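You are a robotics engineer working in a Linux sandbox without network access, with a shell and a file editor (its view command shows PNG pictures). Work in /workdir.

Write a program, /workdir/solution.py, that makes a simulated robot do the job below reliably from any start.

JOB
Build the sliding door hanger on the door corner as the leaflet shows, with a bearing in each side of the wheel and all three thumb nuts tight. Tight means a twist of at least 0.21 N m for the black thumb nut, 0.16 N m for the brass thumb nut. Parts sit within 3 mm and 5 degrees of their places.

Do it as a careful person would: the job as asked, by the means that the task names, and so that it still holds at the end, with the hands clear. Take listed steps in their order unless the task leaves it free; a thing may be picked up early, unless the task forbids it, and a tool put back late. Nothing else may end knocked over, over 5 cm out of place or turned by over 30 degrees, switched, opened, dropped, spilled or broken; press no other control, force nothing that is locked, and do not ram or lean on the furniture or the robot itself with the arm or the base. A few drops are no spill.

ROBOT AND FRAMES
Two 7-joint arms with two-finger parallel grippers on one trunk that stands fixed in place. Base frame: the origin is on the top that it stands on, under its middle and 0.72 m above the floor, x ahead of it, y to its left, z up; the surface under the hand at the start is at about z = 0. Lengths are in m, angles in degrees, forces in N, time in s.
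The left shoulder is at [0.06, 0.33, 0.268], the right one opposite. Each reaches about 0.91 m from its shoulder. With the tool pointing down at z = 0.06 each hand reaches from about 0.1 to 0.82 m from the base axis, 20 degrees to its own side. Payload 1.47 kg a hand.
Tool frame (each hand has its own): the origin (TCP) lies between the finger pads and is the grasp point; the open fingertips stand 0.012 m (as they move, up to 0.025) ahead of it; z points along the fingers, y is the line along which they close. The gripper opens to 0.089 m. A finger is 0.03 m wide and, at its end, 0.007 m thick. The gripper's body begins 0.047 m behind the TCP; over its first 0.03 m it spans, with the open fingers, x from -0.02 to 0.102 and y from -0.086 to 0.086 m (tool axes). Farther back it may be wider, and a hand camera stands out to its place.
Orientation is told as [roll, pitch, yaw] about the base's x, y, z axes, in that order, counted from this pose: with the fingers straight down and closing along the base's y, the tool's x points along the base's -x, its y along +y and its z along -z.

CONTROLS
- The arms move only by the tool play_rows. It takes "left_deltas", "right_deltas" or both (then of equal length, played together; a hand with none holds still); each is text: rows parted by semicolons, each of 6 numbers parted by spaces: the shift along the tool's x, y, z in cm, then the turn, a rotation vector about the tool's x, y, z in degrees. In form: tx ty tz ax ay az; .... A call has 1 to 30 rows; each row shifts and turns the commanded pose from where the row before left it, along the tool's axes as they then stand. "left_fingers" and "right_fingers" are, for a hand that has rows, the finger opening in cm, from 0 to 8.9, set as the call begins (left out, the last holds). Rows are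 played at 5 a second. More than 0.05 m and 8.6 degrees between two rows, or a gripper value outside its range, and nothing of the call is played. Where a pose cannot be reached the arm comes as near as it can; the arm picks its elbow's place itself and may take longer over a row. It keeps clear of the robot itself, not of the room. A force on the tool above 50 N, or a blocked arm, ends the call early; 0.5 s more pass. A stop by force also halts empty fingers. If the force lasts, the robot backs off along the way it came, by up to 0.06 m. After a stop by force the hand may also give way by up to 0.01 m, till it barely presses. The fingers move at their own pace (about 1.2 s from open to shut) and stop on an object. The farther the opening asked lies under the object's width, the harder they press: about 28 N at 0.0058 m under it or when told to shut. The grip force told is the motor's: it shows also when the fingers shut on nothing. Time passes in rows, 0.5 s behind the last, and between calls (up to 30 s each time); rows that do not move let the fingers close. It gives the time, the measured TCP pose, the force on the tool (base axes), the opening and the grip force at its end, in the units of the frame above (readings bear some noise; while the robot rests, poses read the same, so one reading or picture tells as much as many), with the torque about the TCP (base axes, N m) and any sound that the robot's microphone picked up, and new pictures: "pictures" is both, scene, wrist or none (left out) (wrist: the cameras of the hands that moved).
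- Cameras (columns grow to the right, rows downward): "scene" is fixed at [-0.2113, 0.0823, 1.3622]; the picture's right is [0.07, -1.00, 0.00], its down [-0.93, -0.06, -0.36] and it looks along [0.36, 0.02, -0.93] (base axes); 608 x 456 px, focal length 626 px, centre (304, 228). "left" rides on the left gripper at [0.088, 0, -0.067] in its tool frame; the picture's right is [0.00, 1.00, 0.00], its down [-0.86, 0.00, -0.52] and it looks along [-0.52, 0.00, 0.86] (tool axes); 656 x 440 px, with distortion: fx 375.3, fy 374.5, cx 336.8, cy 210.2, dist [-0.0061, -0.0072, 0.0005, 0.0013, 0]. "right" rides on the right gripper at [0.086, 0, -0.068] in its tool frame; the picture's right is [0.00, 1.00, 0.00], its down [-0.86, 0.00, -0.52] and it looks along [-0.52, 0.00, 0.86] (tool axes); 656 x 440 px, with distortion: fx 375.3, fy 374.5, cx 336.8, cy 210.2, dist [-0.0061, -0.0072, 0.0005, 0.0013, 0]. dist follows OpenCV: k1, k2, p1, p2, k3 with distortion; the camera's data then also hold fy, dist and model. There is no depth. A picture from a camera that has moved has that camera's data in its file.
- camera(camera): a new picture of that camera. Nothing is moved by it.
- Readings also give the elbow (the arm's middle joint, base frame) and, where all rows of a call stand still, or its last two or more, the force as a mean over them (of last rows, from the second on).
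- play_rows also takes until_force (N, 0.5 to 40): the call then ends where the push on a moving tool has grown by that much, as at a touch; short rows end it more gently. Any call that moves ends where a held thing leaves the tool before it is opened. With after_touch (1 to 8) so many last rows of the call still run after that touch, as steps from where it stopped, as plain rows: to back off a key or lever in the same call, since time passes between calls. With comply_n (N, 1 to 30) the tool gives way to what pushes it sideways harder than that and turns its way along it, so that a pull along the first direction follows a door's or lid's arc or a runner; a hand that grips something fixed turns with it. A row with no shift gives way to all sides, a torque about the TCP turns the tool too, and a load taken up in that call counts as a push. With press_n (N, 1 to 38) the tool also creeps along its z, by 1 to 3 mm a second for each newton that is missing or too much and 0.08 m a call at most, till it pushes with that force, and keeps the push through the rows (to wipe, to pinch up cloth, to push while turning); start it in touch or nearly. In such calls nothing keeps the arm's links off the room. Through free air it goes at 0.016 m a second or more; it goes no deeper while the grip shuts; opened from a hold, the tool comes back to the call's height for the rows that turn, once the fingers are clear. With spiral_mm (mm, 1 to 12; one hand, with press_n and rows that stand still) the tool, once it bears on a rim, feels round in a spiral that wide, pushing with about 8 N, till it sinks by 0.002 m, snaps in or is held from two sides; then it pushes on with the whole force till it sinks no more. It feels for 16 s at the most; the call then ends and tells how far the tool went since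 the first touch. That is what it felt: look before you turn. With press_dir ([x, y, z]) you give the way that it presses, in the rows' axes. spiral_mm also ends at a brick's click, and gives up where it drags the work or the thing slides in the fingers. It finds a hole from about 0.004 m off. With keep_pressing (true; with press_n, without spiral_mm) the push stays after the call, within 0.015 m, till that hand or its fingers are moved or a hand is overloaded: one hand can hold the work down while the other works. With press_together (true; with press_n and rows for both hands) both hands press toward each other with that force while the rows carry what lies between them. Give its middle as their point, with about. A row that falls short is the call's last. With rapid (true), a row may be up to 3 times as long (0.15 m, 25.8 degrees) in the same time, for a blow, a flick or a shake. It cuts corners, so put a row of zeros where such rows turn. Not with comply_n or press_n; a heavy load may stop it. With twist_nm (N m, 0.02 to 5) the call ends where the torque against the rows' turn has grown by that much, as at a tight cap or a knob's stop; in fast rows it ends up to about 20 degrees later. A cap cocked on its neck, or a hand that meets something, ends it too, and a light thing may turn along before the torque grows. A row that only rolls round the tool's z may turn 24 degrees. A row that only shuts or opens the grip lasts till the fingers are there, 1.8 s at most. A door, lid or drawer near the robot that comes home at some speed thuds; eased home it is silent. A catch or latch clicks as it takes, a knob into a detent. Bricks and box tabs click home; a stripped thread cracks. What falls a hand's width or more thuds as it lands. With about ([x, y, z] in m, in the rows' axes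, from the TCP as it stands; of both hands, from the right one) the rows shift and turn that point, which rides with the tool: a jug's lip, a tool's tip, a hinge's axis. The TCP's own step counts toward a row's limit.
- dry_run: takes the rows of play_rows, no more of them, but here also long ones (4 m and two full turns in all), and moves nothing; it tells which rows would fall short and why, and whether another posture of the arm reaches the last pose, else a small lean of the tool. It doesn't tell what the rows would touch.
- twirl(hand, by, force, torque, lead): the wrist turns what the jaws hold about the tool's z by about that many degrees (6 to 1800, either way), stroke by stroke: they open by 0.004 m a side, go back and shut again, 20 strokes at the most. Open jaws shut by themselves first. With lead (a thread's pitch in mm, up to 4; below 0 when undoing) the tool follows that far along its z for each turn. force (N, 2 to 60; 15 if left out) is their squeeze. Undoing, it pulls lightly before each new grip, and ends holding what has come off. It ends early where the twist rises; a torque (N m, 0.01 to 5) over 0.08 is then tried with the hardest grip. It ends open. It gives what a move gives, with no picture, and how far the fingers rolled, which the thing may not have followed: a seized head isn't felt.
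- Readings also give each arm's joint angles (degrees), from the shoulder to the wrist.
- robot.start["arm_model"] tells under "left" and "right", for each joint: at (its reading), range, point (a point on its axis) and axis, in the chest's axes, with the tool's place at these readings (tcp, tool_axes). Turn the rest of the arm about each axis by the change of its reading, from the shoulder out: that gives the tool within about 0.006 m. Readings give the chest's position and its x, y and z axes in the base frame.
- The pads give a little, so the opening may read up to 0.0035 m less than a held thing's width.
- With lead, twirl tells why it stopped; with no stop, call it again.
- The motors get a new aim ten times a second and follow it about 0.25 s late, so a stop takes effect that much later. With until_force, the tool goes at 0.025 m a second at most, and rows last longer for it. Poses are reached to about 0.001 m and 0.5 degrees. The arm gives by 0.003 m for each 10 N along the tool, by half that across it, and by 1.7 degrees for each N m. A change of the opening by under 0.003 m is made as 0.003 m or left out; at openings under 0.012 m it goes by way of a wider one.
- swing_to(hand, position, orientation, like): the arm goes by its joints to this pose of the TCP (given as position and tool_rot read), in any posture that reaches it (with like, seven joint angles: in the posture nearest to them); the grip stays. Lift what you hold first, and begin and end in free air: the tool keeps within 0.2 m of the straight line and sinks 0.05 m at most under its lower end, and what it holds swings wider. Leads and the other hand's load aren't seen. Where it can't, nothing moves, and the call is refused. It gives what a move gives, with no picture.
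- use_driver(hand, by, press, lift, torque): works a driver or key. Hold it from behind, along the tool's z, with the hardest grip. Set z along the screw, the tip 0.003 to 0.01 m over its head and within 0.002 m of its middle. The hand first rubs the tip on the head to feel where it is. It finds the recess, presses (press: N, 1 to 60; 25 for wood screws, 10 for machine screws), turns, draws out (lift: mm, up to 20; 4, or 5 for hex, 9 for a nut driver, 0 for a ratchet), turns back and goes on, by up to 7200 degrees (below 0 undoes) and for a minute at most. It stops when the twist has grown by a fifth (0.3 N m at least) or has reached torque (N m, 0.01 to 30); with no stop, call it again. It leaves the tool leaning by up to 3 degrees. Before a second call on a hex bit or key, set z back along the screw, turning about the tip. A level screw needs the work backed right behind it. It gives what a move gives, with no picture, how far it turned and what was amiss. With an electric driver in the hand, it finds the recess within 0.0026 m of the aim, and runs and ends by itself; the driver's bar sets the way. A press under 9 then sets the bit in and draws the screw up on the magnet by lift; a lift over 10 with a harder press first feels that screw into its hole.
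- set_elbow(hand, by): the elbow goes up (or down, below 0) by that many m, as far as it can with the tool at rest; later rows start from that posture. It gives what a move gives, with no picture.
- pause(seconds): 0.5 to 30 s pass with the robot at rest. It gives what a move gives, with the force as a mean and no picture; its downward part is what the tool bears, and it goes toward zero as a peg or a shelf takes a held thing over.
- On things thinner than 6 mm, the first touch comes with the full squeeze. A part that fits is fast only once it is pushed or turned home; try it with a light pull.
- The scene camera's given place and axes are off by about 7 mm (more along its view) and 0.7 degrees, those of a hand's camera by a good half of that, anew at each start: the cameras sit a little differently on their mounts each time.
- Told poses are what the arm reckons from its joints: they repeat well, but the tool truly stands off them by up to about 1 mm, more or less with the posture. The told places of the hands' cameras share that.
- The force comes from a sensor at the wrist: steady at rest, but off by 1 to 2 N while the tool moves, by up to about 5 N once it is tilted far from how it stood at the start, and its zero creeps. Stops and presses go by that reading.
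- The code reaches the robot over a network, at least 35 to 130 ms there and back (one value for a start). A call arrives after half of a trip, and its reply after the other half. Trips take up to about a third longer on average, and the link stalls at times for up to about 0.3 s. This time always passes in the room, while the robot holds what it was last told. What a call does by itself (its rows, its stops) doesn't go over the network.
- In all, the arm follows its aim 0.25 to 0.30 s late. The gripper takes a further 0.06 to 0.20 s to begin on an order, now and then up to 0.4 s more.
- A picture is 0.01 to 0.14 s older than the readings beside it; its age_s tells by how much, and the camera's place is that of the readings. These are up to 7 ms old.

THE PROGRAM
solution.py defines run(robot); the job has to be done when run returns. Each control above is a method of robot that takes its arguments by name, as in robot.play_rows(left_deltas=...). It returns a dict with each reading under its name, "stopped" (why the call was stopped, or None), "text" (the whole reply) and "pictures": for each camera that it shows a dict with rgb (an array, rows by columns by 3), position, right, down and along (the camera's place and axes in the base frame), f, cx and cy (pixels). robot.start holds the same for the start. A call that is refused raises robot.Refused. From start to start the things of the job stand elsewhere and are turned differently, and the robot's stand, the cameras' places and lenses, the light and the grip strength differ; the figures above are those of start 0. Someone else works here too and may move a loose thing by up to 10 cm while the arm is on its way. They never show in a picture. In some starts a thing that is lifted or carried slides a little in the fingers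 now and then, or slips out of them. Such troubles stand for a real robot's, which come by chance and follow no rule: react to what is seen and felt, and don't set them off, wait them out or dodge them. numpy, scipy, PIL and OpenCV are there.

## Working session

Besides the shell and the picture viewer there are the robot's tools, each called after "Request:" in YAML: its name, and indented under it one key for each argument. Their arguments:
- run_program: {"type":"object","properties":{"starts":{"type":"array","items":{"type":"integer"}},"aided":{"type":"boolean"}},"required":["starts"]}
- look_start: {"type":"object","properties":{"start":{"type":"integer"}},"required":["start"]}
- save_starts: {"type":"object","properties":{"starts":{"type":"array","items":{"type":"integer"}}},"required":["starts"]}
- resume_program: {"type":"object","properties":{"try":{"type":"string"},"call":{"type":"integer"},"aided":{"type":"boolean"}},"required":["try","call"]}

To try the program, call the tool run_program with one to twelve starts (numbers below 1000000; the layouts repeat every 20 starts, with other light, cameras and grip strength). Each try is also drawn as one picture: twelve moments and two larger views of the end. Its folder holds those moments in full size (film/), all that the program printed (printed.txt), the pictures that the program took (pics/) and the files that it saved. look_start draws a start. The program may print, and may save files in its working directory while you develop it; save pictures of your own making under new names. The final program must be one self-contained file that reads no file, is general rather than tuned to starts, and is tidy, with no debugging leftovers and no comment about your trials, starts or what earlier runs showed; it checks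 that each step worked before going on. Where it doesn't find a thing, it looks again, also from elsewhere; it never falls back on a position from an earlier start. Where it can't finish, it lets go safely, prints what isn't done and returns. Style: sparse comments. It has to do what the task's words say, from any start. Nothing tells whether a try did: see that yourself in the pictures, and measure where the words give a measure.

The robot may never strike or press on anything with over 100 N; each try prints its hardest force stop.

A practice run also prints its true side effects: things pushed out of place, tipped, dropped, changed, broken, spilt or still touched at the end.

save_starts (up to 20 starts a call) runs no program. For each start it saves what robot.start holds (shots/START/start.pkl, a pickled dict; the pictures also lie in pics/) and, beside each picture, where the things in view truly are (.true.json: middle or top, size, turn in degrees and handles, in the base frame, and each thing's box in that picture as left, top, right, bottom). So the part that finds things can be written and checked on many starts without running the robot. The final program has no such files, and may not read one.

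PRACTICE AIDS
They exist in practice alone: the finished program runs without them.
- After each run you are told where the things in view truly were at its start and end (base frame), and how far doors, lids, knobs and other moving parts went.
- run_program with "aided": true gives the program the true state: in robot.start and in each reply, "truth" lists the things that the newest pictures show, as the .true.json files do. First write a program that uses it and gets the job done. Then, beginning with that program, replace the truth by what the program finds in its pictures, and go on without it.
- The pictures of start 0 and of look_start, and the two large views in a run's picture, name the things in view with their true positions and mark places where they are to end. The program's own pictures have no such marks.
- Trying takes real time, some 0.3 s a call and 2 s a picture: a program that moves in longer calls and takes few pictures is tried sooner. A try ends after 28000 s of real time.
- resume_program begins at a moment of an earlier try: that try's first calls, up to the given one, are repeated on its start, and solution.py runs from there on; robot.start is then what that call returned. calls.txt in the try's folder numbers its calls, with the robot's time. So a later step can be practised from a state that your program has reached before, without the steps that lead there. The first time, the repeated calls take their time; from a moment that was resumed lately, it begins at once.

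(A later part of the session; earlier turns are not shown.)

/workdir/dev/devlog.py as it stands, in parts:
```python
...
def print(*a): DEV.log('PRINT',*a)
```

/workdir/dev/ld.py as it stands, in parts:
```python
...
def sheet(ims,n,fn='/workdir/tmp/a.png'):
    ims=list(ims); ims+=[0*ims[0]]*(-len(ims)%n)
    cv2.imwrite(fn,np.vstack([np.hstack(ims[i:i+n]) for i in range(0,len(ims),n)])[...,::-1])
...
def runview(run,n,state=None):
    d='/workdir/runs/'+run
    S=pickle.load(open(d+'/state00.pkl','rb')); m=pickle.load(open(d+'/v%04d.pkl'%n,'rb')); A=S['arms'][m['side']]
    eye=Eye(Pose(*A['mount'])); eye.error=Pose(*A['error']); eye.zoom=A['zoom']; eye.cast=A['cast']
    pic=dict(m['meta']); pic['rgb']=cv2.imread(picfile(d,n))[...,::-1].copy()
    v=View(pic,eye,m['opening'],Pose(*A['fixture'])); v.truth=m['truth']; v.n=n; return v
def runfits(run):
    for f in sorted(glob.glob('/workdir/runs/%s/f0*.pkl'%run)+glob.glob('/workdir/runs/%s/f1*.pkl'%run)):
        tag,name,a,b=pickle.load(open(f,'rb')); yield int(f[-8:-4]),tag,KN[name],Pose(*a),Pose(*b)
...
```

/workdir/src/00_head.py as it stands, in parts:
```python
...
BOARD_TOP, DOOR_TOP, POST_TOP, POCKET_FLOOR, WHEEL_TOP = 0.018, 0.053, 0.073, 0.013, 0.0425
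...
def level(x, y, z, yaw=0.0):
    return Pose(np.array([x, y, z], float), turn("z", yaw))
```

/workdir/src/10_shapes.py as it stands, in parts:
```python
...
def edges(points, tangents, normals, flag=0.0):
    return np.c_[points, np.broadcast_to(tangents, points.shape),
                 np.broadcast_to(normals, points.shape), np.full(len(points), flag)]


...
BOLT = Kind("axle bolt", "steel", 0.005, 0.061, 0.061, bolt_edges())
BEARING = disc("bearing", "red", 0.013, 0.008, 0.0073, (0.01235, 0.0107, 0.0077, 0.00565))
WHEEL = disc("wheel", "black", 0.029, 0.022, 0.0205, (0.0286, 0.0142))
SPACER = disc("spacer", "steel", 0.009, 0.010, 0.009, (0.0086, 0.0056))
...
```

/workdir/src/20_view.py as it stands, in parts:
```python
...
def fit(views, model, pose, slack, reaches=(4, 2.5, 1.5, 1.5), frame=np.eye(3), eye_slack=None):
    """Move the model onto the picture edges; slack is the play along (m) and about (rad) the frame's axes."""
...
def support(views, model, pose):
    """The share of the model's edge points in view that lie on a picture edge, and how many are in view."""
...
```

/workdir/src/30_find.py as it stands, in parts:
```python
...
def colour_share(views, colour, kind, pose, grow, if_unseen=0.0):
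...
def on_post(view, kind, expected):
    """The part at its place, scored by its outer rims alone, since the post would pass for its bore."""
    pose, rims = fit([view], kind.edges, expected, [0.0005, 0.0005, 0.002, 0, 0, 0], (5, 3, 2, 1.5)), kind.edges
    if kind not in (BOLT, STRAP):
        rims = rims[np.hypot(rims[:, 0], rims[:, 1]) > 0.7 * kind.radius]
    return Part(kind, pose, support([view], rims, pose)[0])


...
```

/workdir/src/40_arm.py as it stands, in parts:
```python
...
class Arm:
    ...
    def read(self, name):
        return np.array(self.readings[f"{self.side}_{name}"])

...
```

```bash
cd /workdir; cat src/40_arm.py; sed -n 315,332p src/50_job.py; cat dev/inject.py; cat dev/binj.sh; cat dev/isum.sh; cat dev/resume.py; cat tmp/b3.py
```

```text
# ---- The arms


class Setback(Exception):
    """Something went wrong that another try may mend."""


def hand_pose(at, yaw, lean=0.0):
    return Pose(np.array(at, float), turn("yz", (lean, yaw)) @ FINGERS_DOWN)


class Arm:
    def __init__(self, robot, side, readings):
        self.robot, self.side, self.readings = robot, side, readings
        self.sign = 1 if side == "left" else -1
        self.bias = np.zeros(3)
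        self.fixture, self.fell_short = None, False
        self.sightings = []
        picture = robot.camera(camera=side)["pictures"][side]
        self.eye = Eye(self.pose.inverse() @ told_place(picture))

    def read(self, name):
        return np.array(self.readings[f"{self.side}_{name}"])

    @property
    def pose(self):
        return Pose(self.read("position") + self.bias, turn("xyz", self.read("tool_rot")) @ FINGERS_DOWN)

    @property
    def opening(self):
        return float(self.read("opening"))

    @property
    def is_contorted(self):
        *_, forearm_roll, wrist_bend, _ = self.read("joint angles")
        return self.fell_short or abs(forearm_roll) > 70 or wrist_bend < 0

    def holds(self, kind):
        return self.read("finger_force") > 8 and -0.0045 < self.opening - 2 * kind.radius < 0.0025

    def look(self):
        picture = self.robot.camera(camera=self.side)["pictures"][self.side]
        view = View(picture, self.eye, self.opening, self.fixture)
        DEV.picture(self, view, picture)  #D
        self.sightings.append((self.pose.shifted(-self.bias), view.told))
        return view

    def learn_mount(self):
        """Tell the constant offset of the position reading from the camera's place on the tool."""
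        terms = np.vstack([np.c_[tool.axes, np.eye(3)[:, :2]] for tool, _ in self.sightings])
        offsets = np.concatenate([camera.at - tool.at for tool, camera in self.sightings])
        solution = np.linalg.lstsq(terms, offsets, rcond=None)[0]
        axes = Rotation.from_matrix([tool.axes.T @ camera.axes for tool, camera in self.sightings]).mean()
        self.eye.mount, self.bias = Pose(solution[:3], axes.as_matrix()), np.r_[solution[3:], 0]

    def command(self, control, **arguments):
        """Run a control and tell why it stopped early, if it did."""
        try:
            reply = getattr(self.robot, control)(**arguments)
        except self.robot.Refused as refusal:
            raise Setback(f"{control} was refused: {refusal}") from refusal
        self.readings.update(reply)
        DEV.command(self, control, arguments, reply)  #D
        return reply["stopped"]

    def rows(self, poses):
        steps = [before.inverse() @ after for before, after in zip([self.pose] + poses, poses)]
        rows = [np.r_[100 * step.at, Rotation.from_matrix(step.axes).as_rotvec(degrees=True)] for step in steps]
        return {f"{self.side}_deltas": ";".join(" ".join(f"{value:.4f}" for value in row) for row in rows)}

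    def play(self, poses, opening=None, **options):
        if opening is not None:
            options[f"{self.side}_fingers"] = 100 * float(np.clip(opening, 0, 0.089))
        for first in range(0, len(poses), 30):
            stopped = self.command("play_rows", **self.rows(poses[first:first + 30]), **options)
            if stopped:
                return stopped
        return None

    def set_fingers(self, opening):
        return self.play([self.pose] * 2, opening)

    def polar(self, pose):
        """Reach, azimuth and height about the shoulder; roll, lean and the wrist's turn from that azimuth."""
        offset = pose.at - SHOULDER[self.side]
        roll, lean, yaw = Rotation.from_matrix(pose.axes @ FINGERS_DOWN).as_euler("xyz", degrees=True)
        azimuth = bearing_of(offset)
        return np.array([np.hypot(*offset[:2]), azimuth, pose.at[2], roll, lean, (yaw - azimuth) % 360])

    def from_polar(self, reach, azimuth, z, roll, lean, wrist):
        return Pose(SHOULDER[self.side] * [1, 1, 0] + turn("z", azimuth) @ [reach, 0, z],
                    turn("xyz", (roll, lean, wrist + azimuth)) @ FINGERS_DOWN)

    def arc(self, start, end):
        """Poses that swing round the shoulder and keep the wrist within its range."""
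        a, b = self.polar(start), self.polar(end)
        change = b - a
        length = np.linalg.norm([change[0], np.radians(change[1]) * max(a[0], b[0]), change[2]])
        angle = abs(change[1] + change[5]) + np.hypot(change[3], change[4])
        count = int(max(length / 0.04, angle / 7.5)) + 1
        return [self.from_polar(*(a + change * (k + 1) / count)) for k in range(count)]

    @staticmethod
    def line(start, end, step=0.03, angle_step=7.5):
        rotation = Rotation.from_matrix(end.axes @ start.axes.T).as_rotvec()
        shift = end.at - start.at
        count = int(max(np.linalg.norm(shift) / step, np.degrees(np.linalg.norm(rotation)) / angle_step)) + 1
        return [Pose(start.at + shift * k / count, spin(rotation * k / count) @ start.axes)
                for k in range(1, count + 1)]

    def may_reach(self, pose):
        return (0.15 < self.wrist_distance(pose) < 0.63 and 25 < self.polar(pose)[5] < 335
                and self.from_other_shoulder(pose) > 0.19)

    def wrist_distance(self, pose):
        to_shoulder = SHOULDER[self.side] - pose([0, 0, -0.247])
        sideways = to_shoulder - pose.axes[:, 2] * (to_shoulder @ pose.axes[:, 2])
        return np.linalg.norm(to_shoulder - 0.076 * sideways / np.linalg.norm(sideways))

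    def from_other_shoulder(self, pose):
        return np.linalg.norm((pose.at - SHOULDER[self.side] * [1, -1, 1])[:2])

    def reaches(self, poses):
        """Whether a dry run along these poses keeps up with all of them."""
        stride = len(poses) // 29 + 1
        try:
            reply = self.robot.dry_run(**self.rows(poses[::-stride][::-1]))
        except self.robot.Refused:
            return False
        DEV.log("dry", self.side, poses[-1].at, self.polar(poses[-1])[3:], reply["text"][:110])  #D
        return "would fall short" not in reply["text"]

    def follow(self, poses, opening=None):
        stopped = self.play(poses + poses[-1:], opening)
        if stopped:
            raise Setback(stopped)
        if np.linalg.norm(self.pose.at - poses[-1].at) > 0.008:
            self.fell_short = True
            raise Setback(f"the {self.side} hand fell short of its aim")

    def move(self, target, step=0.03):
        self.follow(self.line(self.pose, target, step))

    def drawn_in(self, pose):
        """The pose, moved toward the shoulder if the arm would be stretched there."""
        inward = (SHOULDER[self.side] - pose.at) * [1, 1, 0]
        return pose.shifted(inward / np.linalg.norm(inward) * max(0.0, self.wrist_distance(pose) - 0.625))

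    def rise(self, height):
        """Draw back along the fingers up to this height."""
        if self.pose.at[2] < height - 0.002:
            back = (height - self.pose.at[2]) / min(-0.5, self.pose.axes[2, 2])
            self.move(self.drawn_in(self.pose @ level(0, 0, back)))

    def steer(self, target, point):
        """The target for a fine move: it leaves a small lean alone, since the joints stick, and aims a tool point."""
        axes = self.pose.axes
        if axes[:, 2] @ target.axes[:, 2] < np.cos(np.radians(1.0)):
            return target
        axes = turn("z", self.polar(target)[[1, 5]].sum() - self.polar(self.pose)[[1, 5]].sum()) @ axes
        return Pose(target(point) - axes @ point, axes)

    def feel(self, target, force, step=0.001):
        """Move gently until something pushes back; tells whether it did."""
        stopped = self.play(self.line(self.pose, target, step), until_force=force)
        if stopped and "left the tool" in stopped:
            raise Setback(stopped)
        return bool(stopped)

    def ease(self, free_force):
        """Give way until the tool bears no more than it did in free air."""
        for _ in range(5):
            load = self.read("force") - free_force
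            if np.linalg.norm(load) < 1.8:
                return
            self.play([self.pose.shifted(np.clip(0.0004 * load, -0.003, 0.003))] * 2)

    def roll_to(self, wrist):
        here = self.polar(self.pose)
        turns = np.linspace(here[5], wrist, int(abs(wrist - here[5]) / 22) + 2)[1:]
        self.follow([self.from_polar(*here[:5], turned) for turned in turns])

    def swing(self, target):
        """Go by the joints into the plain elbow-up posture."""
        _, azimuth, _, roll, lean, wrist = self.polar(target)
        stopped = self.command("swing_to", hand=self.side, position=list(target.at),
                               orientation=[roll, lean, wrap(wrist + azimuth)],
                               like=[-self.sign * azimuth, 5, 0, 120, 0, 55, self.sign * (wrist - 180)])
        if stopped:
            raise Setback(stopped)
        self.fell_short = False

    @property
    def parking(self):
        return self.from_polar(0.40, self.sign * 35, 0.25, 0, 0, 180)


        return 12 * ((wrist - 180) / 150) ** 2 + 100 * max(0, reach - 0.5) + 600 * crowding + 4 * (arm is not self.arm)

    def pick(self, part, step):
        kind, grasp = part.kind, self.choose_grasp(part, step)
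        bite = fitting_bite(part, grasp.lean, step.bite)
        arm, first_yaw, top = self.arm, part.pose.yaw, 2 * (part.pose.at[2] - part.floor) - bite

        def aim(back):
            follow = wrap(part.pose.yaw - first_yaw) if kind is STRAP else 0.0
            return grasp_pose(part, replace(grasp, yaw=grasp.yaw + follow), bite) @ level(0, 0, -back)
        self.travel(aim(0.09), grasp.opening)
        self.confirm(part)
        arm.move(aim(top + 0.025))
        self.confirm(part)
        arm.move(aim(top + 0.006), 0.004)
        self.last_place = part.pose.at
        self.loose.remove(part)
        on_floor, free_torque = abs(bite) < 0.0005, arm.read("torque")

# practice harness: let go of each part once on its way
_mount = Job.mount
_dropped = set()
_rng = None
DROP_STEPS = range(12)
def _mount_with_drop(self, step):
    global _rng
    if _rng is None: _rng = np.random.default_rng(int(abs(self.fixture.at[1]) * 1e7))
    n = len(self.done)
    if n in DROP_STEPS and n not in _dropped:
        _dropped.add(n)
        arm = self.arm
        target = step.pose(arm.fixture, step.entry + 0.015, self.mounting_yaw(step)) @ self.held.pose.inverse()
        route = self.route(target, arm.opening)
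        start = arm.pose.at
        far = [p for p in route if np.linalg.norm((p.at - start)[:2]) > 0.01]
        k = len(route) - len(far) + _rng.integers(0, len(far))
        arm.follow(route[:k + 1])
        wild = _rng.random() < 0.6
        a, b = (_rng.uniform(-25, 25), _rng.uniform(-25, 40)) if wild else _rng.uniform(-5, 5, 2)
        if step.kind is STRAP: b /= 3
        p = arm.pose.shifted(UP * 0.02 * wild) @ Pose(np.zeros(3), turn("xy", (a, b)))
        here = arm.pose
        arm.play(arm.line(arm.pose, p))
        arm.play([arm.pose] * 3, arm.opening + 0.02)
        arm.play(arm.line(arm.pose, here))
        DEV.log("INJECT", step.kind.name, arm.pose.at, self.fixture.inverse()(arm.pose.at)[:2], round(a), round(b))
        raise Setback("let go for practice")
    _mount(self, step)
Job.mount = _mount_with_drop
#!/bin/bash
cd /workdir; python dev/build.py; cat dev/inject.py >> solution.py; [ -n "$1" ] && echo "DROP_STEPS = $1" >> solution.py; true
#!/bin/bash
# isum.sh runprefix : setbacks after each injected drop, one line per step
for d in /workdir/runs/$1*; do echo "== $(basename $d)"; python3 - $d <<'P'
import sys,re
short={'it is not seen at its place':'unseen','no hand could grip it where it lay':'DRAG','it is not where it was seen':'gone','let go for practice':'inj','it lies the other way up':'flip','it is not on its post':'nopost','the fingers did not close on it':'NOCLOSE','the fingers met something on their way down':'MET'}
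cur=[];t0=0;n0=0
for l in open(sys.argv[1]+'/log.txt'):
    w=l.split()
    if w[2]=='SETBACK':
        m=next((v for k,v in short.items() if k in l),None) or ('SLIP' if 'left the tool' in l or 'slipped' in l else '<'+' '.join(w[4:])[:70]+'>')
        cur.append(m+w[0]*(m.isupper() or m[0]=='<'))
    if w[2]=='grasp': cur.append('g'+(w[-8] if w[-8]!='0' else '')+('s' if float(w[-7]) else ''))
    if w[2]=='DONE' or 'Stopped' in l:
        if ' '.join(cur) not in ('','g','g inj g','g inj unseen g','g inj nopost g') or 'Stopped' in l: print('  ',n0,' '.join(w[3:6])[:22],'%ds'%(float(w[1])-t0),' '.join(cur)[:200])
        cur=[];t0=float(w[1]);n0=w[0]
P
done
# resume.py run done [body.py] : dev build that goes on from a saved state; prints the call to resume at
import sys,pickle,subprocess,base64,zlib
run,done=sys.argv[1],int(sys.argv[2])
subprocess.run(['python','/workdir/dev/build.py'])
raw=open('/workdir/runs/%s/state%02d.pkl'%(run,done),'rb').read()
body=open(sys.argv[3]).read() if len(sys.argv)>3 else '''
def run(robot):
    restore(robot,0,0).build()
'''
open('/workdir/solution.py','a').write('\nimport base64,zlib\nSTATE=pickle.loads(zlib.decompress(base64.b64decode(%r)))\n'%base64.b64encode(zlib.compress(raw))+open('/workdir/dev/resume_head.py').read()+'\n'+body)
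print('resume at call',pickle.loads(raw)['n'])
def run(robot):
    job=restore(robot,0,0)
    kind=STEPS[len(job.done)].kind
    job.loose=[p for p in job.loose if p.kind is not kind]
    job.last_place=job.arm.pose.at*[1,1,0]
    job.carry_out(STEPS[len(job.done)])
```

```bash
cd /workdir; cat dev/ld.py dev/off.py dev/devlog.py; ls runs | tail -30; df -h /workdir | tail -1
```

```text
import sys,glob,pickle,time
exec(''.join(open(f).read() for f in sorted(glob.glob('/workdir/src/[0-3]*.py'))))
np.set_printoptions(precision=2,suppress=True,linewidth=200)
def ldview(fn,eyes):
    r=pickle.load(open(fn,'rb')); h=list(r['pictures'])[0]; st=r['state']
    if eyes[h].mount is None: eyes[h].mount=Pose(np.array(st[h+'_position']),turn('xyz',st[h+'_tool_rot'])@FINGERS_DOWN).inverse()@told_place(r['pictures'][h])
    v=View(r['pictures'][h],eyes[h],st[h+'_opening']); v.hand=h; v.truth=r.get('truth'); return v
def ldsurvey(s):
    eyes={'left':Eye(None),'right':Eye(None)}
    return [ldview(f,eyes) for f in sorted(glob.glob('/workdir/data/%d/s*.pkl'%s))],eyes
def draw(v,items,k=1.5):
    im=cv2.resize(np.clip(v.image,0,255).astype(np.uint8),None,fx=k,fy=k,interpolation=cv2.INTER_CUBIC)
    m=cv2.resize(v.usable,im.shape[1::-1],interpolation=cv2.INTER_NEAREST); im[m==0]=im[m==0]//2+np.array([0,0,90],np.uint8)
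    for model,pose in items:
        for q in (v.visible(model,pose)[1]+.5)*k-.5:
            if abs(q).max()<5000: cv2.circle(im,(int(q[0]*16),int(q[1]*16)),14,(255,0,0),-1,cv2.LINE_AA,4)
    return im
def sheet(ims,n,fn='/workdir/tmp/a.png'):
    ims=list(ims); ims+=[0*ims[0]]*(-len(ims)%n)
    cv2.imwrite(fn,np.vstack([np.hstack(ims[i:i+n]) for i in range(0,len(ims),n)])[...,::-1])
def calib(s,verbose=False):
    vs,eyes=ldsurvey(s)
    for h in eyes: learn_cast([v for v in vs if v.hand==h])
    f0=find_fixture(vs); fs=[]
    for h in eyes:
        hv=[v for v in vs if v.hand==h]; f=calibrate(hv,f0); fs.append(f); e=eyes[h].error
        if verbose: print(s,h[0],f0.at[:2]*1e3,f0.yaw,f.at[:2]*1e3,round(f.yaw,2),e.at*1e3,np.degrees(Rotation.from_matrix(e.axes).as_rotvec()),np.array(support(hv,FIXTURE_EDGES,f)))
    f=level(*(fs[0].at+fs[1].at)/2,(fs[0].yaw+fs[1].yaw)/2)
    for v in vs: v.fixture=f
    return vs,f
def truths(s):
    T=[]
    L=[t for f in glob.glob('/workdir/data/%d/s*.pkl'%s) for t in pickle.load(open(f,'rb'))['truth']]
    for t in L:
        if not any(u['name']==t['name'] and np.linalg.norm(np.subtract(u['centre'],t['centre']))<0.01 for u in T): T.append(t)
    return T
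NAMES={'axle bolt':BOLT,'ball bearing':BEARING,'grooved wheel':WHEEL,'steel spacer':SPACER,'hanger strap':STRAP,'black washer':BLACK_WASHER,'brass washer':BRASS_WASHER,'black thumb nut':BLACK_NUT,'brass thumb nut':BRASS_NUT}
def prep(s):
    import os
    fn='/workdir/tmp/cal%d.pkl'%s
    if os.path.exists(fn):
        vs,eyes=ldsurvey(s); E,f,L=pickle.load(open(fn,'rb')); f=Pose(*f); L=Pose(*L)
        for h in eyes: eyes[h].error=Pose(*E[h][:2]); eyes[h].zoom,eyes[h].cast=E[h][2:]
    else:
        vs,f=calib(s); L=find_leaflet(vs,f)[0]
        pickle.dump(({v.hand:(v.eye.error.at,v.eye.error.axes,v.eye.zoom,v.eye.cast) for v in vs},(f.at,f.axes),(L.at,L.axes)),open(fn,'wb'))
    for v in vs: v.fixture=f; v.mask_fingers(0.003); v.mask(leaflet_corners(L))
    return vs,f,L
KN={k.name:k for k in KINDS}
def runview(run,n,state=None):
    d='/workdir/runs/'+run
    S=pickle.load(open(d+'/state00.pkl','rb')); m=pickle.load(open(d+'/v%04d.pkl'%n,'rb')); A=S['arms'][m['side']]
    eye=Eye(Pose(*A['mount'])); eye.error=Pose(*A['error']); eye.zoom=A['zoom']; eye.cast=A['cast']
    pic=dict(m['meta']); pic['rgb']=cv2.imread(picfile(d,n))[...,::-1].copy()
    v=View(pic,eye,m['opening'],Pose(*A['fixture'])); v.truth=m['truth']; v.n=n; return v
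def runfits(run):
    for f in sorted(glob.glob('/workdir/runs/%s/f0*.pkl'%run)+glob.glob('/workdir/runs/%s/f1*.pkl'%run)):
        tag,name,a,b=pickle.load(open(f,'rb')); yield int(f[-8:-4]),tag,KN[name],Pose(*a),Pose(*b)
def crop(v,kind,pose,size=330,label='',half=None):
    c=v.project(pose.at); half=half or int(max(kind.radius*1.5,0.036*(kind is BOLT),0.09*(kind is STRAP))*375/np.linalg.norm(v.camera.at-pose.at))+6
    k=size/2/half; M=np.array([[k,0,size/2-k*c[0]],[0,k,size/2-k*c[1]]])
    im=cv2.warpAffine(np.clip(v.image,0,255)/255,M,(size,size),flags=cv2.INTER_CUBIC); im=(np.clip(im,0,1)**0.65*255).astype(np.uint8)
    pts,found,ac,con=v.nearest_edges(kind.edges,pose,2)
    for q in v.project(pts)@M[:,:2].T+M[:,2]: cv2.circle(im,(int(q[0]*16),int(q[1]*16)),18,(255,0,0),-1,cv2.LINE_AA,4)
    cv2.putText(im,label,(3,14),0,0.45,(0,0,255),1); return im

def picfile(d,n):
    import os
    num=lambda f:int(os.path.basename(f).lstrip('v').split('_')[0].split('.')[0])
    P=sorted([f for f in glob.glob(d+'/pics/*.png') if num(f)>0],key=num); V=sorted(map(num,glob.glob(d+'/v*.pkl')))
    return P[V.index(n)+2]
# offline job for planning checks
import sys,glob,pickle,time
class _N:
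    def __getattr__(s,k): return lambda *a,**kw:None
DEV=_N()
exec(open('/workdir/dev/ld.py').read())
exec(''.join(open(f).read() for f in sorted(glob.glob('/workdir/src/[45]*.py'))))
def offjob(run,n):
    S=pickle.load(open('/workdir/runs/%s/state%02d.pkl'%(run,n),'rb'))
    job=Job.__new__(Job); job.arms=[]; R={}
    for side in SHOULDER:
        a=Arm.__new__(Arm); a.side=side; a.sign=1 if side=='left' else -1; a.bias=np.zeros(3); a.readings=R; a.fell_short=False
        a.fixture=Pose(*S['arms'][side]['fixture']); R[side+'_position']=[0.35,0.3*a.sign,0.25]; R[side+'_tool_rot']=[0,0,180]; R[side+'_opening']=0.089
        job.arms.append(a)
    job.arm=job.arms[0]; job.fixture,job.leaflet=Pose(*S['fixture']),Pose(*S['leaflet'])
    shape=Map().xy.shape[:2]; job.wood=np.unpackbits(S['wood'])[:shape[0]*shape[1]].reshape(shape).astype(bool)
    job.loose=[Part(KN[n],Pose(*p),s) for n,p,s in S['loose']]; job.done=list(STEPS[:S['done']]); job.missed=[]; job.bumps=[]; job.held=job.last_place=None
    return job
def restock(job,run,n):
    ns,near,tk,done=pickle.load(open('/workdir/runs/%s/k%04d.pkl'%(run,n),'rb'))
    job.take_stock([runview(run,k) for k in ns],near,tk and KN[tk])
def showterrain(T,at,half=0.15,fn='/workdir/tmp/a.png'):
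    i,j=T.cells(np.array(at)); h=int(half/0.002); im=T.heights[max(0,i-h):i+h,max(0,j-h):j+h][::-1,::-1]
    cv2.imwrite(fn,cv2.resize(cv2.applyColorMap((np.clip(im/0.08,0,1)**0.6*255).astype(np.uint8),cv2.COLORMAP_TURBO),None,fx=4,fy=4,interpolation=cv2.INTER_NEAREST))
import pickle, time, traceback
class _Dev:
    names={'axle bolt':'axle bolt','bearing':'ball bearing','wheel':'grooved wheel','spacer':'steel spacer','strap':'hanger strap'}
    def __init__(s): s.f=None; s.n=0; s.clock=0; s.truth=None; s.t0=time.time()
    def wrap(s,robot):
        s.f=open('log.txt','w'); dev=s
        class W:
            def __getattr__(w,k):
                a=getattr(robot,k)
                if k in('start','Refused'): return a
                def call(**kw):
                    try: r=a(**kw)
                    finally: dev.n+=1
                    dev.clock=r.get('clock',dev.clock)
                    if k=='camera': dev.truth=r.get('truth')
                    return r
                return call
        return W()
    def fmt(s,x):
        if isinstance(x,np.ndarray): return '['+' '.join(s.fmt(float(v)) for v in x.ravel())+']'
        if isinstance(x,(float,np.floating)): return '%.4f'%x if abs(x)<1 else '%.1f'%x
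        return str(x).replace('\n',' | ')
    def log(s,*a):
        s.f.write('%d %.0f '%(s.n,s.clock)+' '.join(s.fmt(x) for x in a)+'\n'); s.f.flush()
    def picture(s,arm,view,picture):
        view.n=s.n; view.truth=s.truth; view.side=arm.side
        pickle.dump(dict(side=arm.side,opening=view.opening,truth=s.truth,meta={k:v for k,v in picture.items() if k!='rgb'}),open('v%04d.pkl'%s.n,'wb'))
    def command(s,arm,control,a,r):
        if control=='pause': return
        h=arm.side; extra=[l for l in r['text'].split('\n') if not l.startswith(('left_','right_','chest','clock','right joints','left joints','truth'))]
        s.log(' cmd',h[0],control,{k:(v if not isinstance(v,(str,list)) or k=='hand' else v.count(';')+1) for k,v in a.items() if k!='hand'},arm.pose.at,r[h+'_tool_rot'],'F',r[h+'_force'],'o',r[h+'_opening'],r[h+'_finger_force'],'j',[round(j) for j in r[h+'_joint angles']],'STOP' if r['stopped'] else '',' | '.join(extra)[:400])
    def true(s,part,truth):
        T=[t for t in truth or [] if t['name']==s.names.get(part.kind.name,part.kind.name)]
        if not T: return ''
        t=min(T,key=lambda t:np.linalg.norm(part.pose.at-t['centre']))
        return 'err %s tilt %s'%(np.round((part.pose.at-t['centre'])*1e3,1),t['tilt'])+(' dyaw %.1f'%wrap(part.pose.yaw-t['yaw']-90,60 if part.kind is BOLT else 360) if part.kind in(BOLT,STRAP) else '')
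    def fit(s,tag,view,seen,old):
        d=(seen.pose.at-old.pose.at)
        if tag=='held': d=view.tool.axes.T@d
        s.log(tag,seen.kind.name,'v%d'%view.n,'score %.2f'%seen.score,'moved',np.round(d*1e3,1).tolist(),'tilt %.1f'%seen.pose.tilt,s.true(seen,view.truth))
        pickle.dump((tag,seen.kind.name,(seen.pose.at,seen.pose.axes),(old.pose.at,old.pose.axes)),open('f%04d.pkl'%view.n,'wb'))
    def stock(s,job,found,views,near,tk):
        pickle.dump(([v.n for v in views],near,tk and tk.name,len(job.done)),open('k%04d.pkl'%s.n,'wb'))
        s.log('stock',[(p.kind.name,np.round(p.pose.at,3).tolist(),round(p.pose.tilt),round(float(p.score),2)) for p in found])
    def state(s,job):
        P=lambda p:(p.at,p.axes)
        return dict(arms={a.side:dict(mount=P(a.eye.mount),error=P(a.eye.error),zoom=a.eye.zoom,cast=a.eye.cast,bias=a.bias,fixture=P(a.fixture)) for a in job.arms},fixture=P(job.fixture),leaflet=P(job.leaflet),wood=np.packbits(job.wood),loose=[(p.kind.name,P(p.pose),p.score) for p in job.loose],done=len(job.done),arm=job.arm.side,n=s.n)
    def survey(s,job,views):
        for a in job.arms: s.log('survey',a.side,'fixture',a.fixture.at,'%.2f'%a.fixture.yaw,'eye',a.eye.error.at,'zoom',a.eye.zoom-1,'bias',a.bias,'support',support([v for v in views if v.eye is a.eye],FIXTURE_EDGES,a.fixture)[0])
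        s.log('leaflet',job.leaflet.at,job.leaflet.yaw); s.done(job,None)
    def done(s,job,step):
        s.log('DONE',len(job.done),step and step.kind.name,'real %d'%(time.time()-s.t0)); pickle.dump(s.state(job),open('state%02d.pkl'%len(job.done),'wb'))
DEV=_Dev()
def print(*a): DEV.log('PRINT',*a)
021_start150
021_start151
021_start152
021_start153
021_start155
021_start156
021_start157
021_start159
022_start149
023_start159
024_start149
025_start149
026_start159
027_start148
027_start152
027_start157
027_start160
027_start161
027_start162
027_start163
027_start164
028_start161
029_start165
029_start166
029_start167
029_start168
030_start166
030_start167
030_start169
030_start170
/dev/vda        252G  4.5G   77G   6% /
```

```bash
cd /workdir; cat > tmp/ax.py <<'E'
exec(open('/workdir/dev/ld.py').read())
import os
SHANK=BOLT.edges[BOLT.edges[:,2]>0.012]
for run in sys.argv[1:]:
    out=[]
    for n,tag,kind,seen,exp in runfits(run):
        if tag!='seated' or kind not in (BOLT,BEARING,WHEEL,SPACER): continue
        v=runview(run,n)
        pose=v.fixture@level(0,0,POCKET_FLOOR+BOLT.height/2)
        p=fit([v],SHANK,pose,[0.0005,0.0005,0.0005,0,0,0],(3,2,1.5))
        s,c=support([v],SHANK,p)
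        part=on_post(v,kind,exp)
        red=colour_share([v],'red',kind,part.pose,-0.002) if kind is BEARING else 0
        out.append('%s%d:%.2f/%d(%.2f%s)'%(kind.name[:2],n,s,c,part.score,' r%.2f'%red if kind is BEARING else ''))
    print(run,' '.join(out))
E
python tmp/ax.py 027_start148 027_start152 027_start157 027_start160 027_start161 027_start162 027_start163 027_start164 029_start165 029_start166 029_start167 029_start168 030_start166 030_start167 030_start169 030_start170
```

```text
027_start148 ax91:0.70/24(0.68) be110:0.70/24(0.55 r0.77) wh146:0.68/24(0.56) be167:0.72/24(0.59 r0.73) sp186:0.63/24(0.58)
027_start152 
027_start157 ax89:0.49/24(0.58) be125:0.51/24(0.60 r0.74) wh145:0.51/24(0.58) be165:0.60/24(0.61 r0.74) sp184:0.68/24(0.45)
027_start160 ax107:0.66/24(0.67) be126:0.71/24(0.59 r0.74) wh147:0.74/24(0.52) be167:0.70/24(0.63 r0.74) sp186:0.66/24(0.53)
027_start161 ax85:0.68/24(0.69) be104:0.54/24(0.60 r0.74) wh125:0.52/24(0.55) be145:0.70/24(0.63 r0.74) sp164:0.63/24(0.59)
027_start162 ax90:0.67/24(0.59) be109:0.50/24(0.59 r0.76) wh145:0.51/24(0.58) be165:0.64/24(0.63 r0.75) sp184:0.72/24(0.59)
027_start163 ax88:0.61/24(0.64) be107:0.67/24(0.52 r0.74) wh129:0.67/24(0.57) be169:0.71/24(0.61 r0.74) sp189:0.60/24(0.49)
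027_start164 ax90:0.64/24(0.60) be109:0.69/24(0.56 r0.75) wh131:0.62/24(0.63) be154:0.70/24(0.62 r0.74) sp175:0.65/24(0.55)
029_start165 ax87:0.13/24(0.33) ax89:0.18/24(0.39) ax91:0.14/24(0.32) ax93:0.10/24(0.31) ax171:0.51/24(0.59) be211:0.59/24(0.60 r0.75) wh233:0.72/24(0.62) be273:0.65/24(0.62 r0.74) sp313:0.63/24(0.64)
029_start166 
029_start167 ax101:0.08/24(0.23) ax103:0.02/24(0.21) ax105:0.00/24(0.19) ax107:0.04/24(0.20)
029_start168 ax84:0.01/24(0.19) ax86:0.01/24(0.17) ax88:0.00/24(0.19) ax90:0.01/24(0.21) ax155:0.63/24(0.64) be207:0.64/24(0.57 r0.77) wh264:0.56/24(0.51) be286:0.58/24(0.57 r0.75) sp326:0.64/24(0.57)
030_start166 ax214:0.64/24(0.66) be235:0.60/24(0.25 r0.00) be237:0.63/24(0.28 r0.00) be239:0.53/24(0.20 r0.00) be241:0.52/24(0.26 r0.00)
030_start167 ax101:0.09/24(0.20) ax103:0.13/24(0.29) ax105:0.00/24(0.25) ax107:0.13/24(0.34)
030_start169 ax123:0.68/24(0.67) be164:0.66/24(0.62 r0.77) wh206:0.67/24(0.56) be248:0.54/24(0.61 r0.77) sp289:0.66/24(0.63)
030_start170 ax85:0.00/24(0.21) ax87:0.00/24(0.21) ax89:0.00/24(0.19) ax91:0.20/24(0.25) ax168:0.63/24(0.62) be228:0.68/24(0.68 r0.74) wh266:0.16/24(0.01) wh268:0.20/24(0.03) wh270:0.00/24(0.03) wh272:0.24/24(0.02) wh304:0.11/24(0.54) wh306:0.14/24(0.55) wh308:0.16/24(0.60) wh310:0.18/24(0.63) be348:0.14/24(0.36 r0.00) be350:0.13/24(0.43 r0.01) sp371:0.14/24(0.22) sp373:0.14/24(0.15) sp375:0.21/24(0.22) sp377:0.14/24(0.27) sp405:0.18/24(0.73)
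```

```bash
cd /workdir; grep -n "def drag_clear" -A 22 src/50_job.py; dev/isum.sh 030; cat dev/sub.py
```

```text
292:    def drag_clear(self, part):
293-        """Press on a part that is hemmed in, and slide it into the open."""
294-        terrain, fingers, top = self.terrain(part), hand_points(0.0, 0.0), 2 * part.pose.at[2] - part.floor
295-        slide, options = terrain.way_out(part), []
296-        self.loose.remove(part)
297-        for yaw in range(0, 360, 15):
298-            pose = hand_pose(np.r_[part.pose.at[:2], top + tip_length(0.0)], yaw)
299-            leeway = min(terrain.leeway(pose.shifted(share * slide)(fingers)) for share in (0, 0.5, 1))
300-            options += [(0.06 / leeway + self.strain(arm, pose) + 5000 * abs(pose.axes[:, 0] @ slide), arm, pose)
301-                        for arm in self.arms if leeway and arm.may_reach(pose)]
302-        for _, arm, pose in sorted(options, key=lambda option: option[0])[:8]:
303-            self.engage(arm)
304-            above = pose.shifted(UP * 0.008)
305-            if arm.reaches(self.route(above, 0.0) + [pose.shifted(slide)]):
306-                self.last_place = part.pose.at + slide
307-                self.travel(above, 0.0)
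308-                if arm.feel(pose.shifted(UP * (part.floor - top)), 3):
309-                    arm.play(arm.line(arm.pose, arm.pose.shifted(slide), 0.002), press_n=7)
310-                return
311-
312-    def strain(self, arm, pose):
313-        reach, *_, wrist = arm.polar(pose)
314-        crowding = max(0, 0.26 - arm.from_other_shoulder(pose)) + 2 * max(0, 0.17 - arm.wrist_distance(pose))
== 030_start166
   68 1 axle bolt 340s g180 inj DRAG109 DRAG109 DRAG109 DRAG140 DRAG147 DRAG174 g89.7s g180
   214 Stopped: the bearing 1659s g180 inj unseen g110 <it sticks above its seat>284 g120 <it sticks above its seat>353 g120 <it sticks above its seat>392 g120 <it sticks above its seat>432 g120 <it sticks above its seat>472 g130 <it 
== 030_start167
   69 Stopped: the axle 289s g230s g230 inj unseen DRAG134 DRAG134 g187.5s gone DRAG166 DRAG166 DRAG166 DRAG166 DRAG166 DRAG184 DRAG184 DRAG202 DRAG202 DRAG202
== 030_start169
   68 1 axle bolt 106s g250s g180 inj g190
   123 2 bearing real 72s g190 inj g190
   164 3 wheel real 79s g170 inj g180
   206 4 bearing real 78s g340 inj g350
   248 5 spacer real 68s g180 inj g200
   289 Stopped: the strap 480s g276.7 inj DRAG310 DRAG362 g89.0 MET376 g89.0 MET390 g89.0 MET404 g89.0 MET418 g89.0 MET432 g89.0 MET446 g89.0 MET460 g89.0 MET474 g89.0 MET488 g89.0 MET502 g89.0 MET516 g89.0 MET530 g89.0 MET544
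== 030_start170
   69 1 axle bolt 228s g inj unseen g357.8s <bolt the left hand fell short of its aim>137 g120
   168 2 bearing real 107s g180 inj g270 SLIP202 g270
   228 3 wheel real 166s g170 SLIP238 g170 inj unseen g170
   310 4 bearing real 68s g150s g140 inj
   350 5 spacer real 99s g140 inj unseen g150
   405 6 strap real 68s g274.5s inj g279.3
   445 Stopped: no brass 353s g240 inj g180 SLIP478 unseen
def sub(fn,a,b,n=1):
    fn='/workdir/src/'+{'0':'00_head','1':'10_shapes','2':'20_view','3':'30_find','4':'40_arm','45':'45_plan','5':'50_job'}[fn]+'.py'
    s=open(fn).read(); assert a in s,(fn,a); open(fn,'w').write(s.replace(a,b) if n==0 else s.replace(a,b,n))
def between(fn,a,b,new):
    fn='/workdir/src/'+{'0':'00_head','1':'10_shapes','2':'20_view','3':'30_find','4':'40_arm','45':'45_plan','5':'50_job'}[fn]+'.py'
    s=open(fn).read(); i=s.index(a); j=s.index(b,i+1); open(fn,'w').write(s[:i]+new+s[j:])
```

```bash
cd /workdir; cat > tmp/v.py <<'E'
exec(open('/workdir/dev/ld.py').read())
ims=[]
for a in sys.argv[1:]:
    run,n=a.split(':'); v=runview(run,int(n)); ims.append((np.clip(v.image/255,0,1)**0.75*255).astype(np.uint8))
sheet(ims,2)
E
python tmp/v.py 030_start166:235 030_start166:239 030_start170:266 030_start170:270; grep -n "stock" runs/030_start166/log.txt | sed -n 8,10p | cut -c1-600
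```

```text
135:174 339 stock [('bearing', [0.413, -0.347, 0.004], 0, 0.72), ('bearing', [0.278, -0.302, 0.005], 0, 0.72), ('axle bolt', [0.565, -0.034, 0.004], 89, 0.71), ('strap', [0.164, -0.067, 0.02], 1, 0.7), ('wheel', [0.355, -0.282, 0.011], 0, 0.67), ('spacer', [0.463, -0.379, 0.005], 0, 0.67), ('axle bolt', [0.424, -0.274, 0.007], 84, 0.61), ('axle bolt', [0.555, -0.187, 0.01], 82, 0.53), ('axle bolt', [0.113, -0.292, 0.006], 90, 0.41), ('spacer', [0.152, 0.027, 0.005], 0, 0.37)]
221:247 517 stock [('strap', [0.164, -0.066, 0.02], 1, 0.74), ('bearing', [0.332, -0.138, 0.022], 0, 0.73), ('bearing', [0.279, -0.302, 0.004], 0, 0.7), ('wheel', [0.356, -0.282, 0.011], 0, 0.69), ('spacer', [0.464, -0.379, 0.005], 0, 0.68), ('spacer', [0.161, 0.02, 0.017], 0, 0.43)]
```

View /workdir/tmp/a.png

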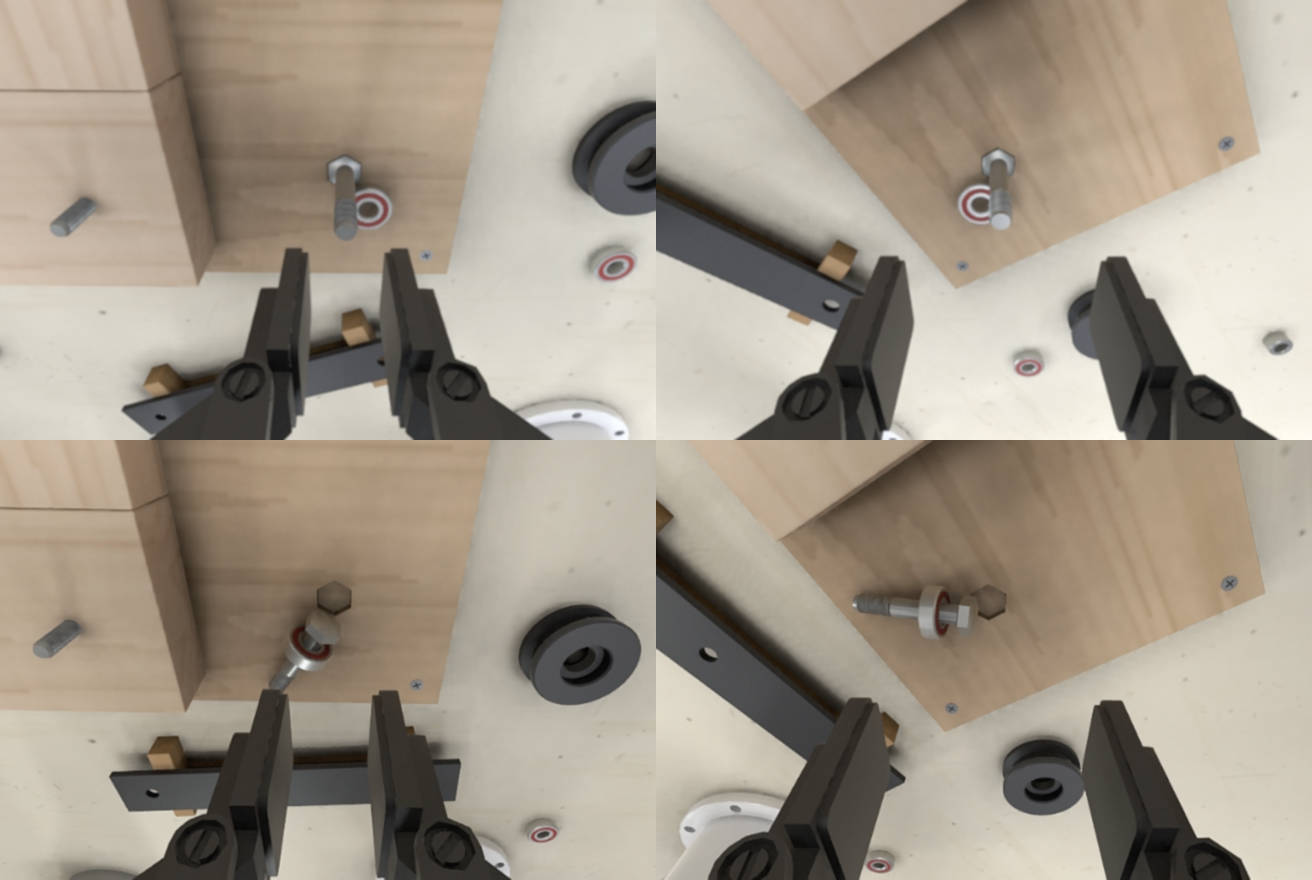

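```bash
cd /workdir; awk '$1>=247 && $1<=275' runs/030_start166/log.txt | cut -c1-230; python tmp/v.py 030_start166:252 2>/dev/null; ls runs/030_start166/v02[4-7]*
```

```text
247 517 stock [('strap', [0.164, -0.066, 0.02], 1, 0.74), ('bearing', [0.332, -0.138, 0.022], 0, 0.73), ('bearing', [0.279, -0.302, 0.004], 0, 0.7), ('wheel', [0.356, -0.282, 0.011], 0, 0.69), ('spacer', [0.464, -0.379, 0.005], 0,
248 527  cmd r play_rows {'right_deltas': 25} [0.3865 -0.5598 0.2495] [0.0, 0.2, 144.9] F [-0.2, 0.0, 0.1] o 0.0885 0.1000 j [-18, -15, -16, 128, -4, 66, 4]  
249 528  cmd r swing_to {'position': 1, 'orientation': 1, 'like': 1} [0.3878 -0.5598 0.2500] [0.0, 0.2, 145.1] F [-0.3, -0.2, 0.0] o 0.0885 0.0000 j [-32, -14, -2, 128, -1, 66, 0]  
250 528 dry left [0.2785 -0.3019 0.0356] [0.0000 0.0000 180.9] every row is in reach
250 528 grasp bearing [0.2785 -0.3019 0.0045] left 110 0 0.0000 0.0400 cost 52.2 [0, 0]
251 537  cmd l play_rows {'left_deltas': 30, 'left_fingers': 4.0} [0.3713 -0.2316 0.1712] [0.0, -0.2, 119.9] F [0.1, -0.1, -0.6] o 0.0398 0.0000 j [38, 42, 35, 73, -24, 72, 13]  
252 540  cmd l play_rows {'left_deltas': 7, 'left_fingers': 4.0} [0.2777 -0.3023 0.1180] [0.0, 0.2, 109.9] F [0.3, 0.0, -0.1] o 0.0398 0.0000 j [51, 51, 34, 67, -28, 70, 14]  
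253 540 confirm bearing v253 score 0.81 moved [-0.4, 0.3, 0.0] tilt 0.0 err [0.  0.4 0.5] tilt 0
254 541  cmd l play_rows {'left_deltas': 3} [0.2783 -0.3017 0.0583] [0.0, -0.1, 109.9] F [0.2, -0.2, -0.5] o 0.0398 0.1000 j [50, 56, 34, 69, -31, 64, 16]  
255 541 confirm bearing v255 score 0.69 moved [-0.2, -0.0, 0.1] tilt 0.0 err [-0.1  0.4  0.6] tilt 0
256 543  cmd l play_rows {'left_deltas': 6} [0.2777 -0.3020 0.0404] [-0.1, -0.1, 109.9] F [0.2, -0.2, -0.2] o 0.0398 0.0000 j [50, 57, 34, 70, -32, 62, 16]  
257 546  cmd l play_rows {'left_deltas': 9, 'until_force': 4} [0.2777 -0.3020 0.0273] [-0.1, -0.1, 109.9] F [0.5, -0.2, -0.4] o 0.0398 0.1000 j [50, 58, 33, 70, -32, 61, 16]  
258 548  cmd l play_rows {'left_deltas': 2, 'left_fingers': 1.7999999999999998} [0.2778 -0.3020 0.0275] [-0.1, -0.1, 109.9] F [0.3, -0.2, -0.3] o 0.0257 27.7 j [50, 58, 33, 70, -32, 61, 16]  
259 550  cmd l play_rows {'left_deltas': 8} [0.2779 -0.3018 0.0853] [-0.1, -0.1, 109.9] F [0.2, -0.1, -0.6] o 0.0257 26.8 j [50, 54, 34, 68, -30, 67, 15]  
260 550 held bearing v260 score 0.87 moved [-0.0, -0.0, -0.0] tilt 0.1 err [-0.2  0.6  0.5] tilt 0
261 554  cmd l play_rows {'left_deltas': 12} [0.3490 -0.1239 0.1158] [0.0, 0.0, 170.1] F [0.2, 0.3, -0.6] o 0.0257 26.8 j [30, 23, 30, 110, -14, 51, 58]  
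262 554 held bearing v262 score 0.85 moved [0.1, -0.0, -0.0] tilt 0.0 err [-0.  0.  1.] tilt 0
263 558  cmd l play_rows {'left_deltas': 14} [0.3497 -0.1255 0.1041] [0.0, 0.0, 170.1] F [0.2, -0.1, -0.6] o 0.0257 27.3 j [31, 24, 29, 110, -15, 50, 58]  
264 561  cmd l play_rows {'left_deltas': 13, 'until_force': 3} [0.3499 -0.1258 0.0933] [0.0, 0.0, 170.1] F [0.1, -0.1, -0.6] o 0.0257 26.9 j [31, 26, 29, 110, -16, 48, 59]  
264 561 entry bearing 0 under -0.0075 off [0.0000 -0.0009]
265 564  cmd l play_rows {'left_deltas': 13, 'until_force': 5} [0.3496 -0.1245 0.0572] [0.0, 0.0, 170.1] F [0.3, -0.1, -0.2] o 0.0257 26.6 j [33, 29, 27, 111, -19, 44, 60]  
266 566  cmd l play_rows {'left_deltas': 14, 'until_force': 4} [0.3501 -0.1255 0.0529] [0.0, 0.0, 169.6] F [0.0, 0.1, 0.3] o 0.0254 27.1 j [33, 30, 27, 111, -19, 43, 60] STOP stopped in row 8 (left hand): the force on the tool cha
266 566 lower bearing short 0.0066 off [0.0002 -0.0006]
267 568  cmd l play_rows {'left_deltas': 11, 'until_force': 7} [0.3505 -0.1252 0.0521] [0.0, 0.0, 169.6] F [0.2, 0.2, -0.1] o 0.0254 26.3 j [33, 30, 26, 111, -19, 43, 60] STOP stopped in row 6 (left hand): the force on the tool ch
267 568 lower bearing short 0.0058 off [0.0006 -0.0003]
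268 568 held bearing v268 score 0.57 moved [0.8, -0.1, 0.0] tilt 0.1 err [ 1.2 -0.3  0.4] tilt 8
269 586  cmd l play_rows {'left_deltas': 2, 'press_n': 9, 'spiral_mm': 1.5, 'press_dir': 1} [0.3511 -0.1259 0.0510] [0.2, 0.1, 170.4] F [1.4, 4.5, 8.6] o 0.0254 26.8 j [34, 30, 25, 111, -18, 43, 60]  the left tool went since the f
270 587  cmd l play_rows {'left_deltas': 2} [0.3508 -0.1251 0.0510] [0.5, 0.1, 170.2] F [3.3, -0.7, 2.5] o 0.0254 27.2 j [34, 30, 25, 112, -18, 42, 60]  
271 588  cmd l play_rows {'left_deltas': 2} [0.3508 -0.1251 0.0510] [0.4, 0.0, 170.1] F [2.6, -0.5, 2.2] o 0.0254 26.9 j [34, 30, 25, 111, -18, 42, 60]  
272 589  cmd l play_rows {'left_deltas': 2} [0.3509 -0.1250 0.0510] [0.3, -0.2, 170.1] F [1.3, -0.2, 0.7] o 0.0254 26.9 j [34, 30, 25, 111, -18, 43, 59]  
273 591  cmd l play_rows {'left_deltas': 10, 'until_force': 10} [0.3510 -0.1251 0.0510] [0.4, 0.0, 169.8] F [0.4, 0.7, 1.1] o 0.0254 26.4 j [34, 30, 25, 111, -18, 42, 59] STOP stopped in row 7 (left hand): the force on the tool ch
273 591 lower bearing short 0.0046 off [0.0019 -0.0004]
274 591 held bearing v274 score 0.75 moved [-0.7, 0.0, -0.5] tilt 8.9 err [-0.2 -0.2  0.7] tilt 11
275 608  cmd l play_rows {'left_deltas': 2, 'press_n': 12, 'spiral_mm': 1.5, 'press_dir': 1} [0.3511 -0.1254 0.0509] [0.6, 0.0, 170.5] F [-0.1, 1.1, 8.0] o 0.0254 27.0 j [35, 30, 24, 112, -17, 42, 59]  the left tool went since the
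runs/030_start166/v0241.pkl
runs/030_start166/v0243.pkl
runs/030_start166/v0245.pkl
runs/030_start166/v0247.pkl
runs/030_start166/v0253.pkl
runs/030_start166/v0255.pkl
runs/030_start166/v0260.pkl
runs/030_start166/v0262.pkl
runs/030_start166/v0268.pkl
runs/030_start166/v0274.pkl
```

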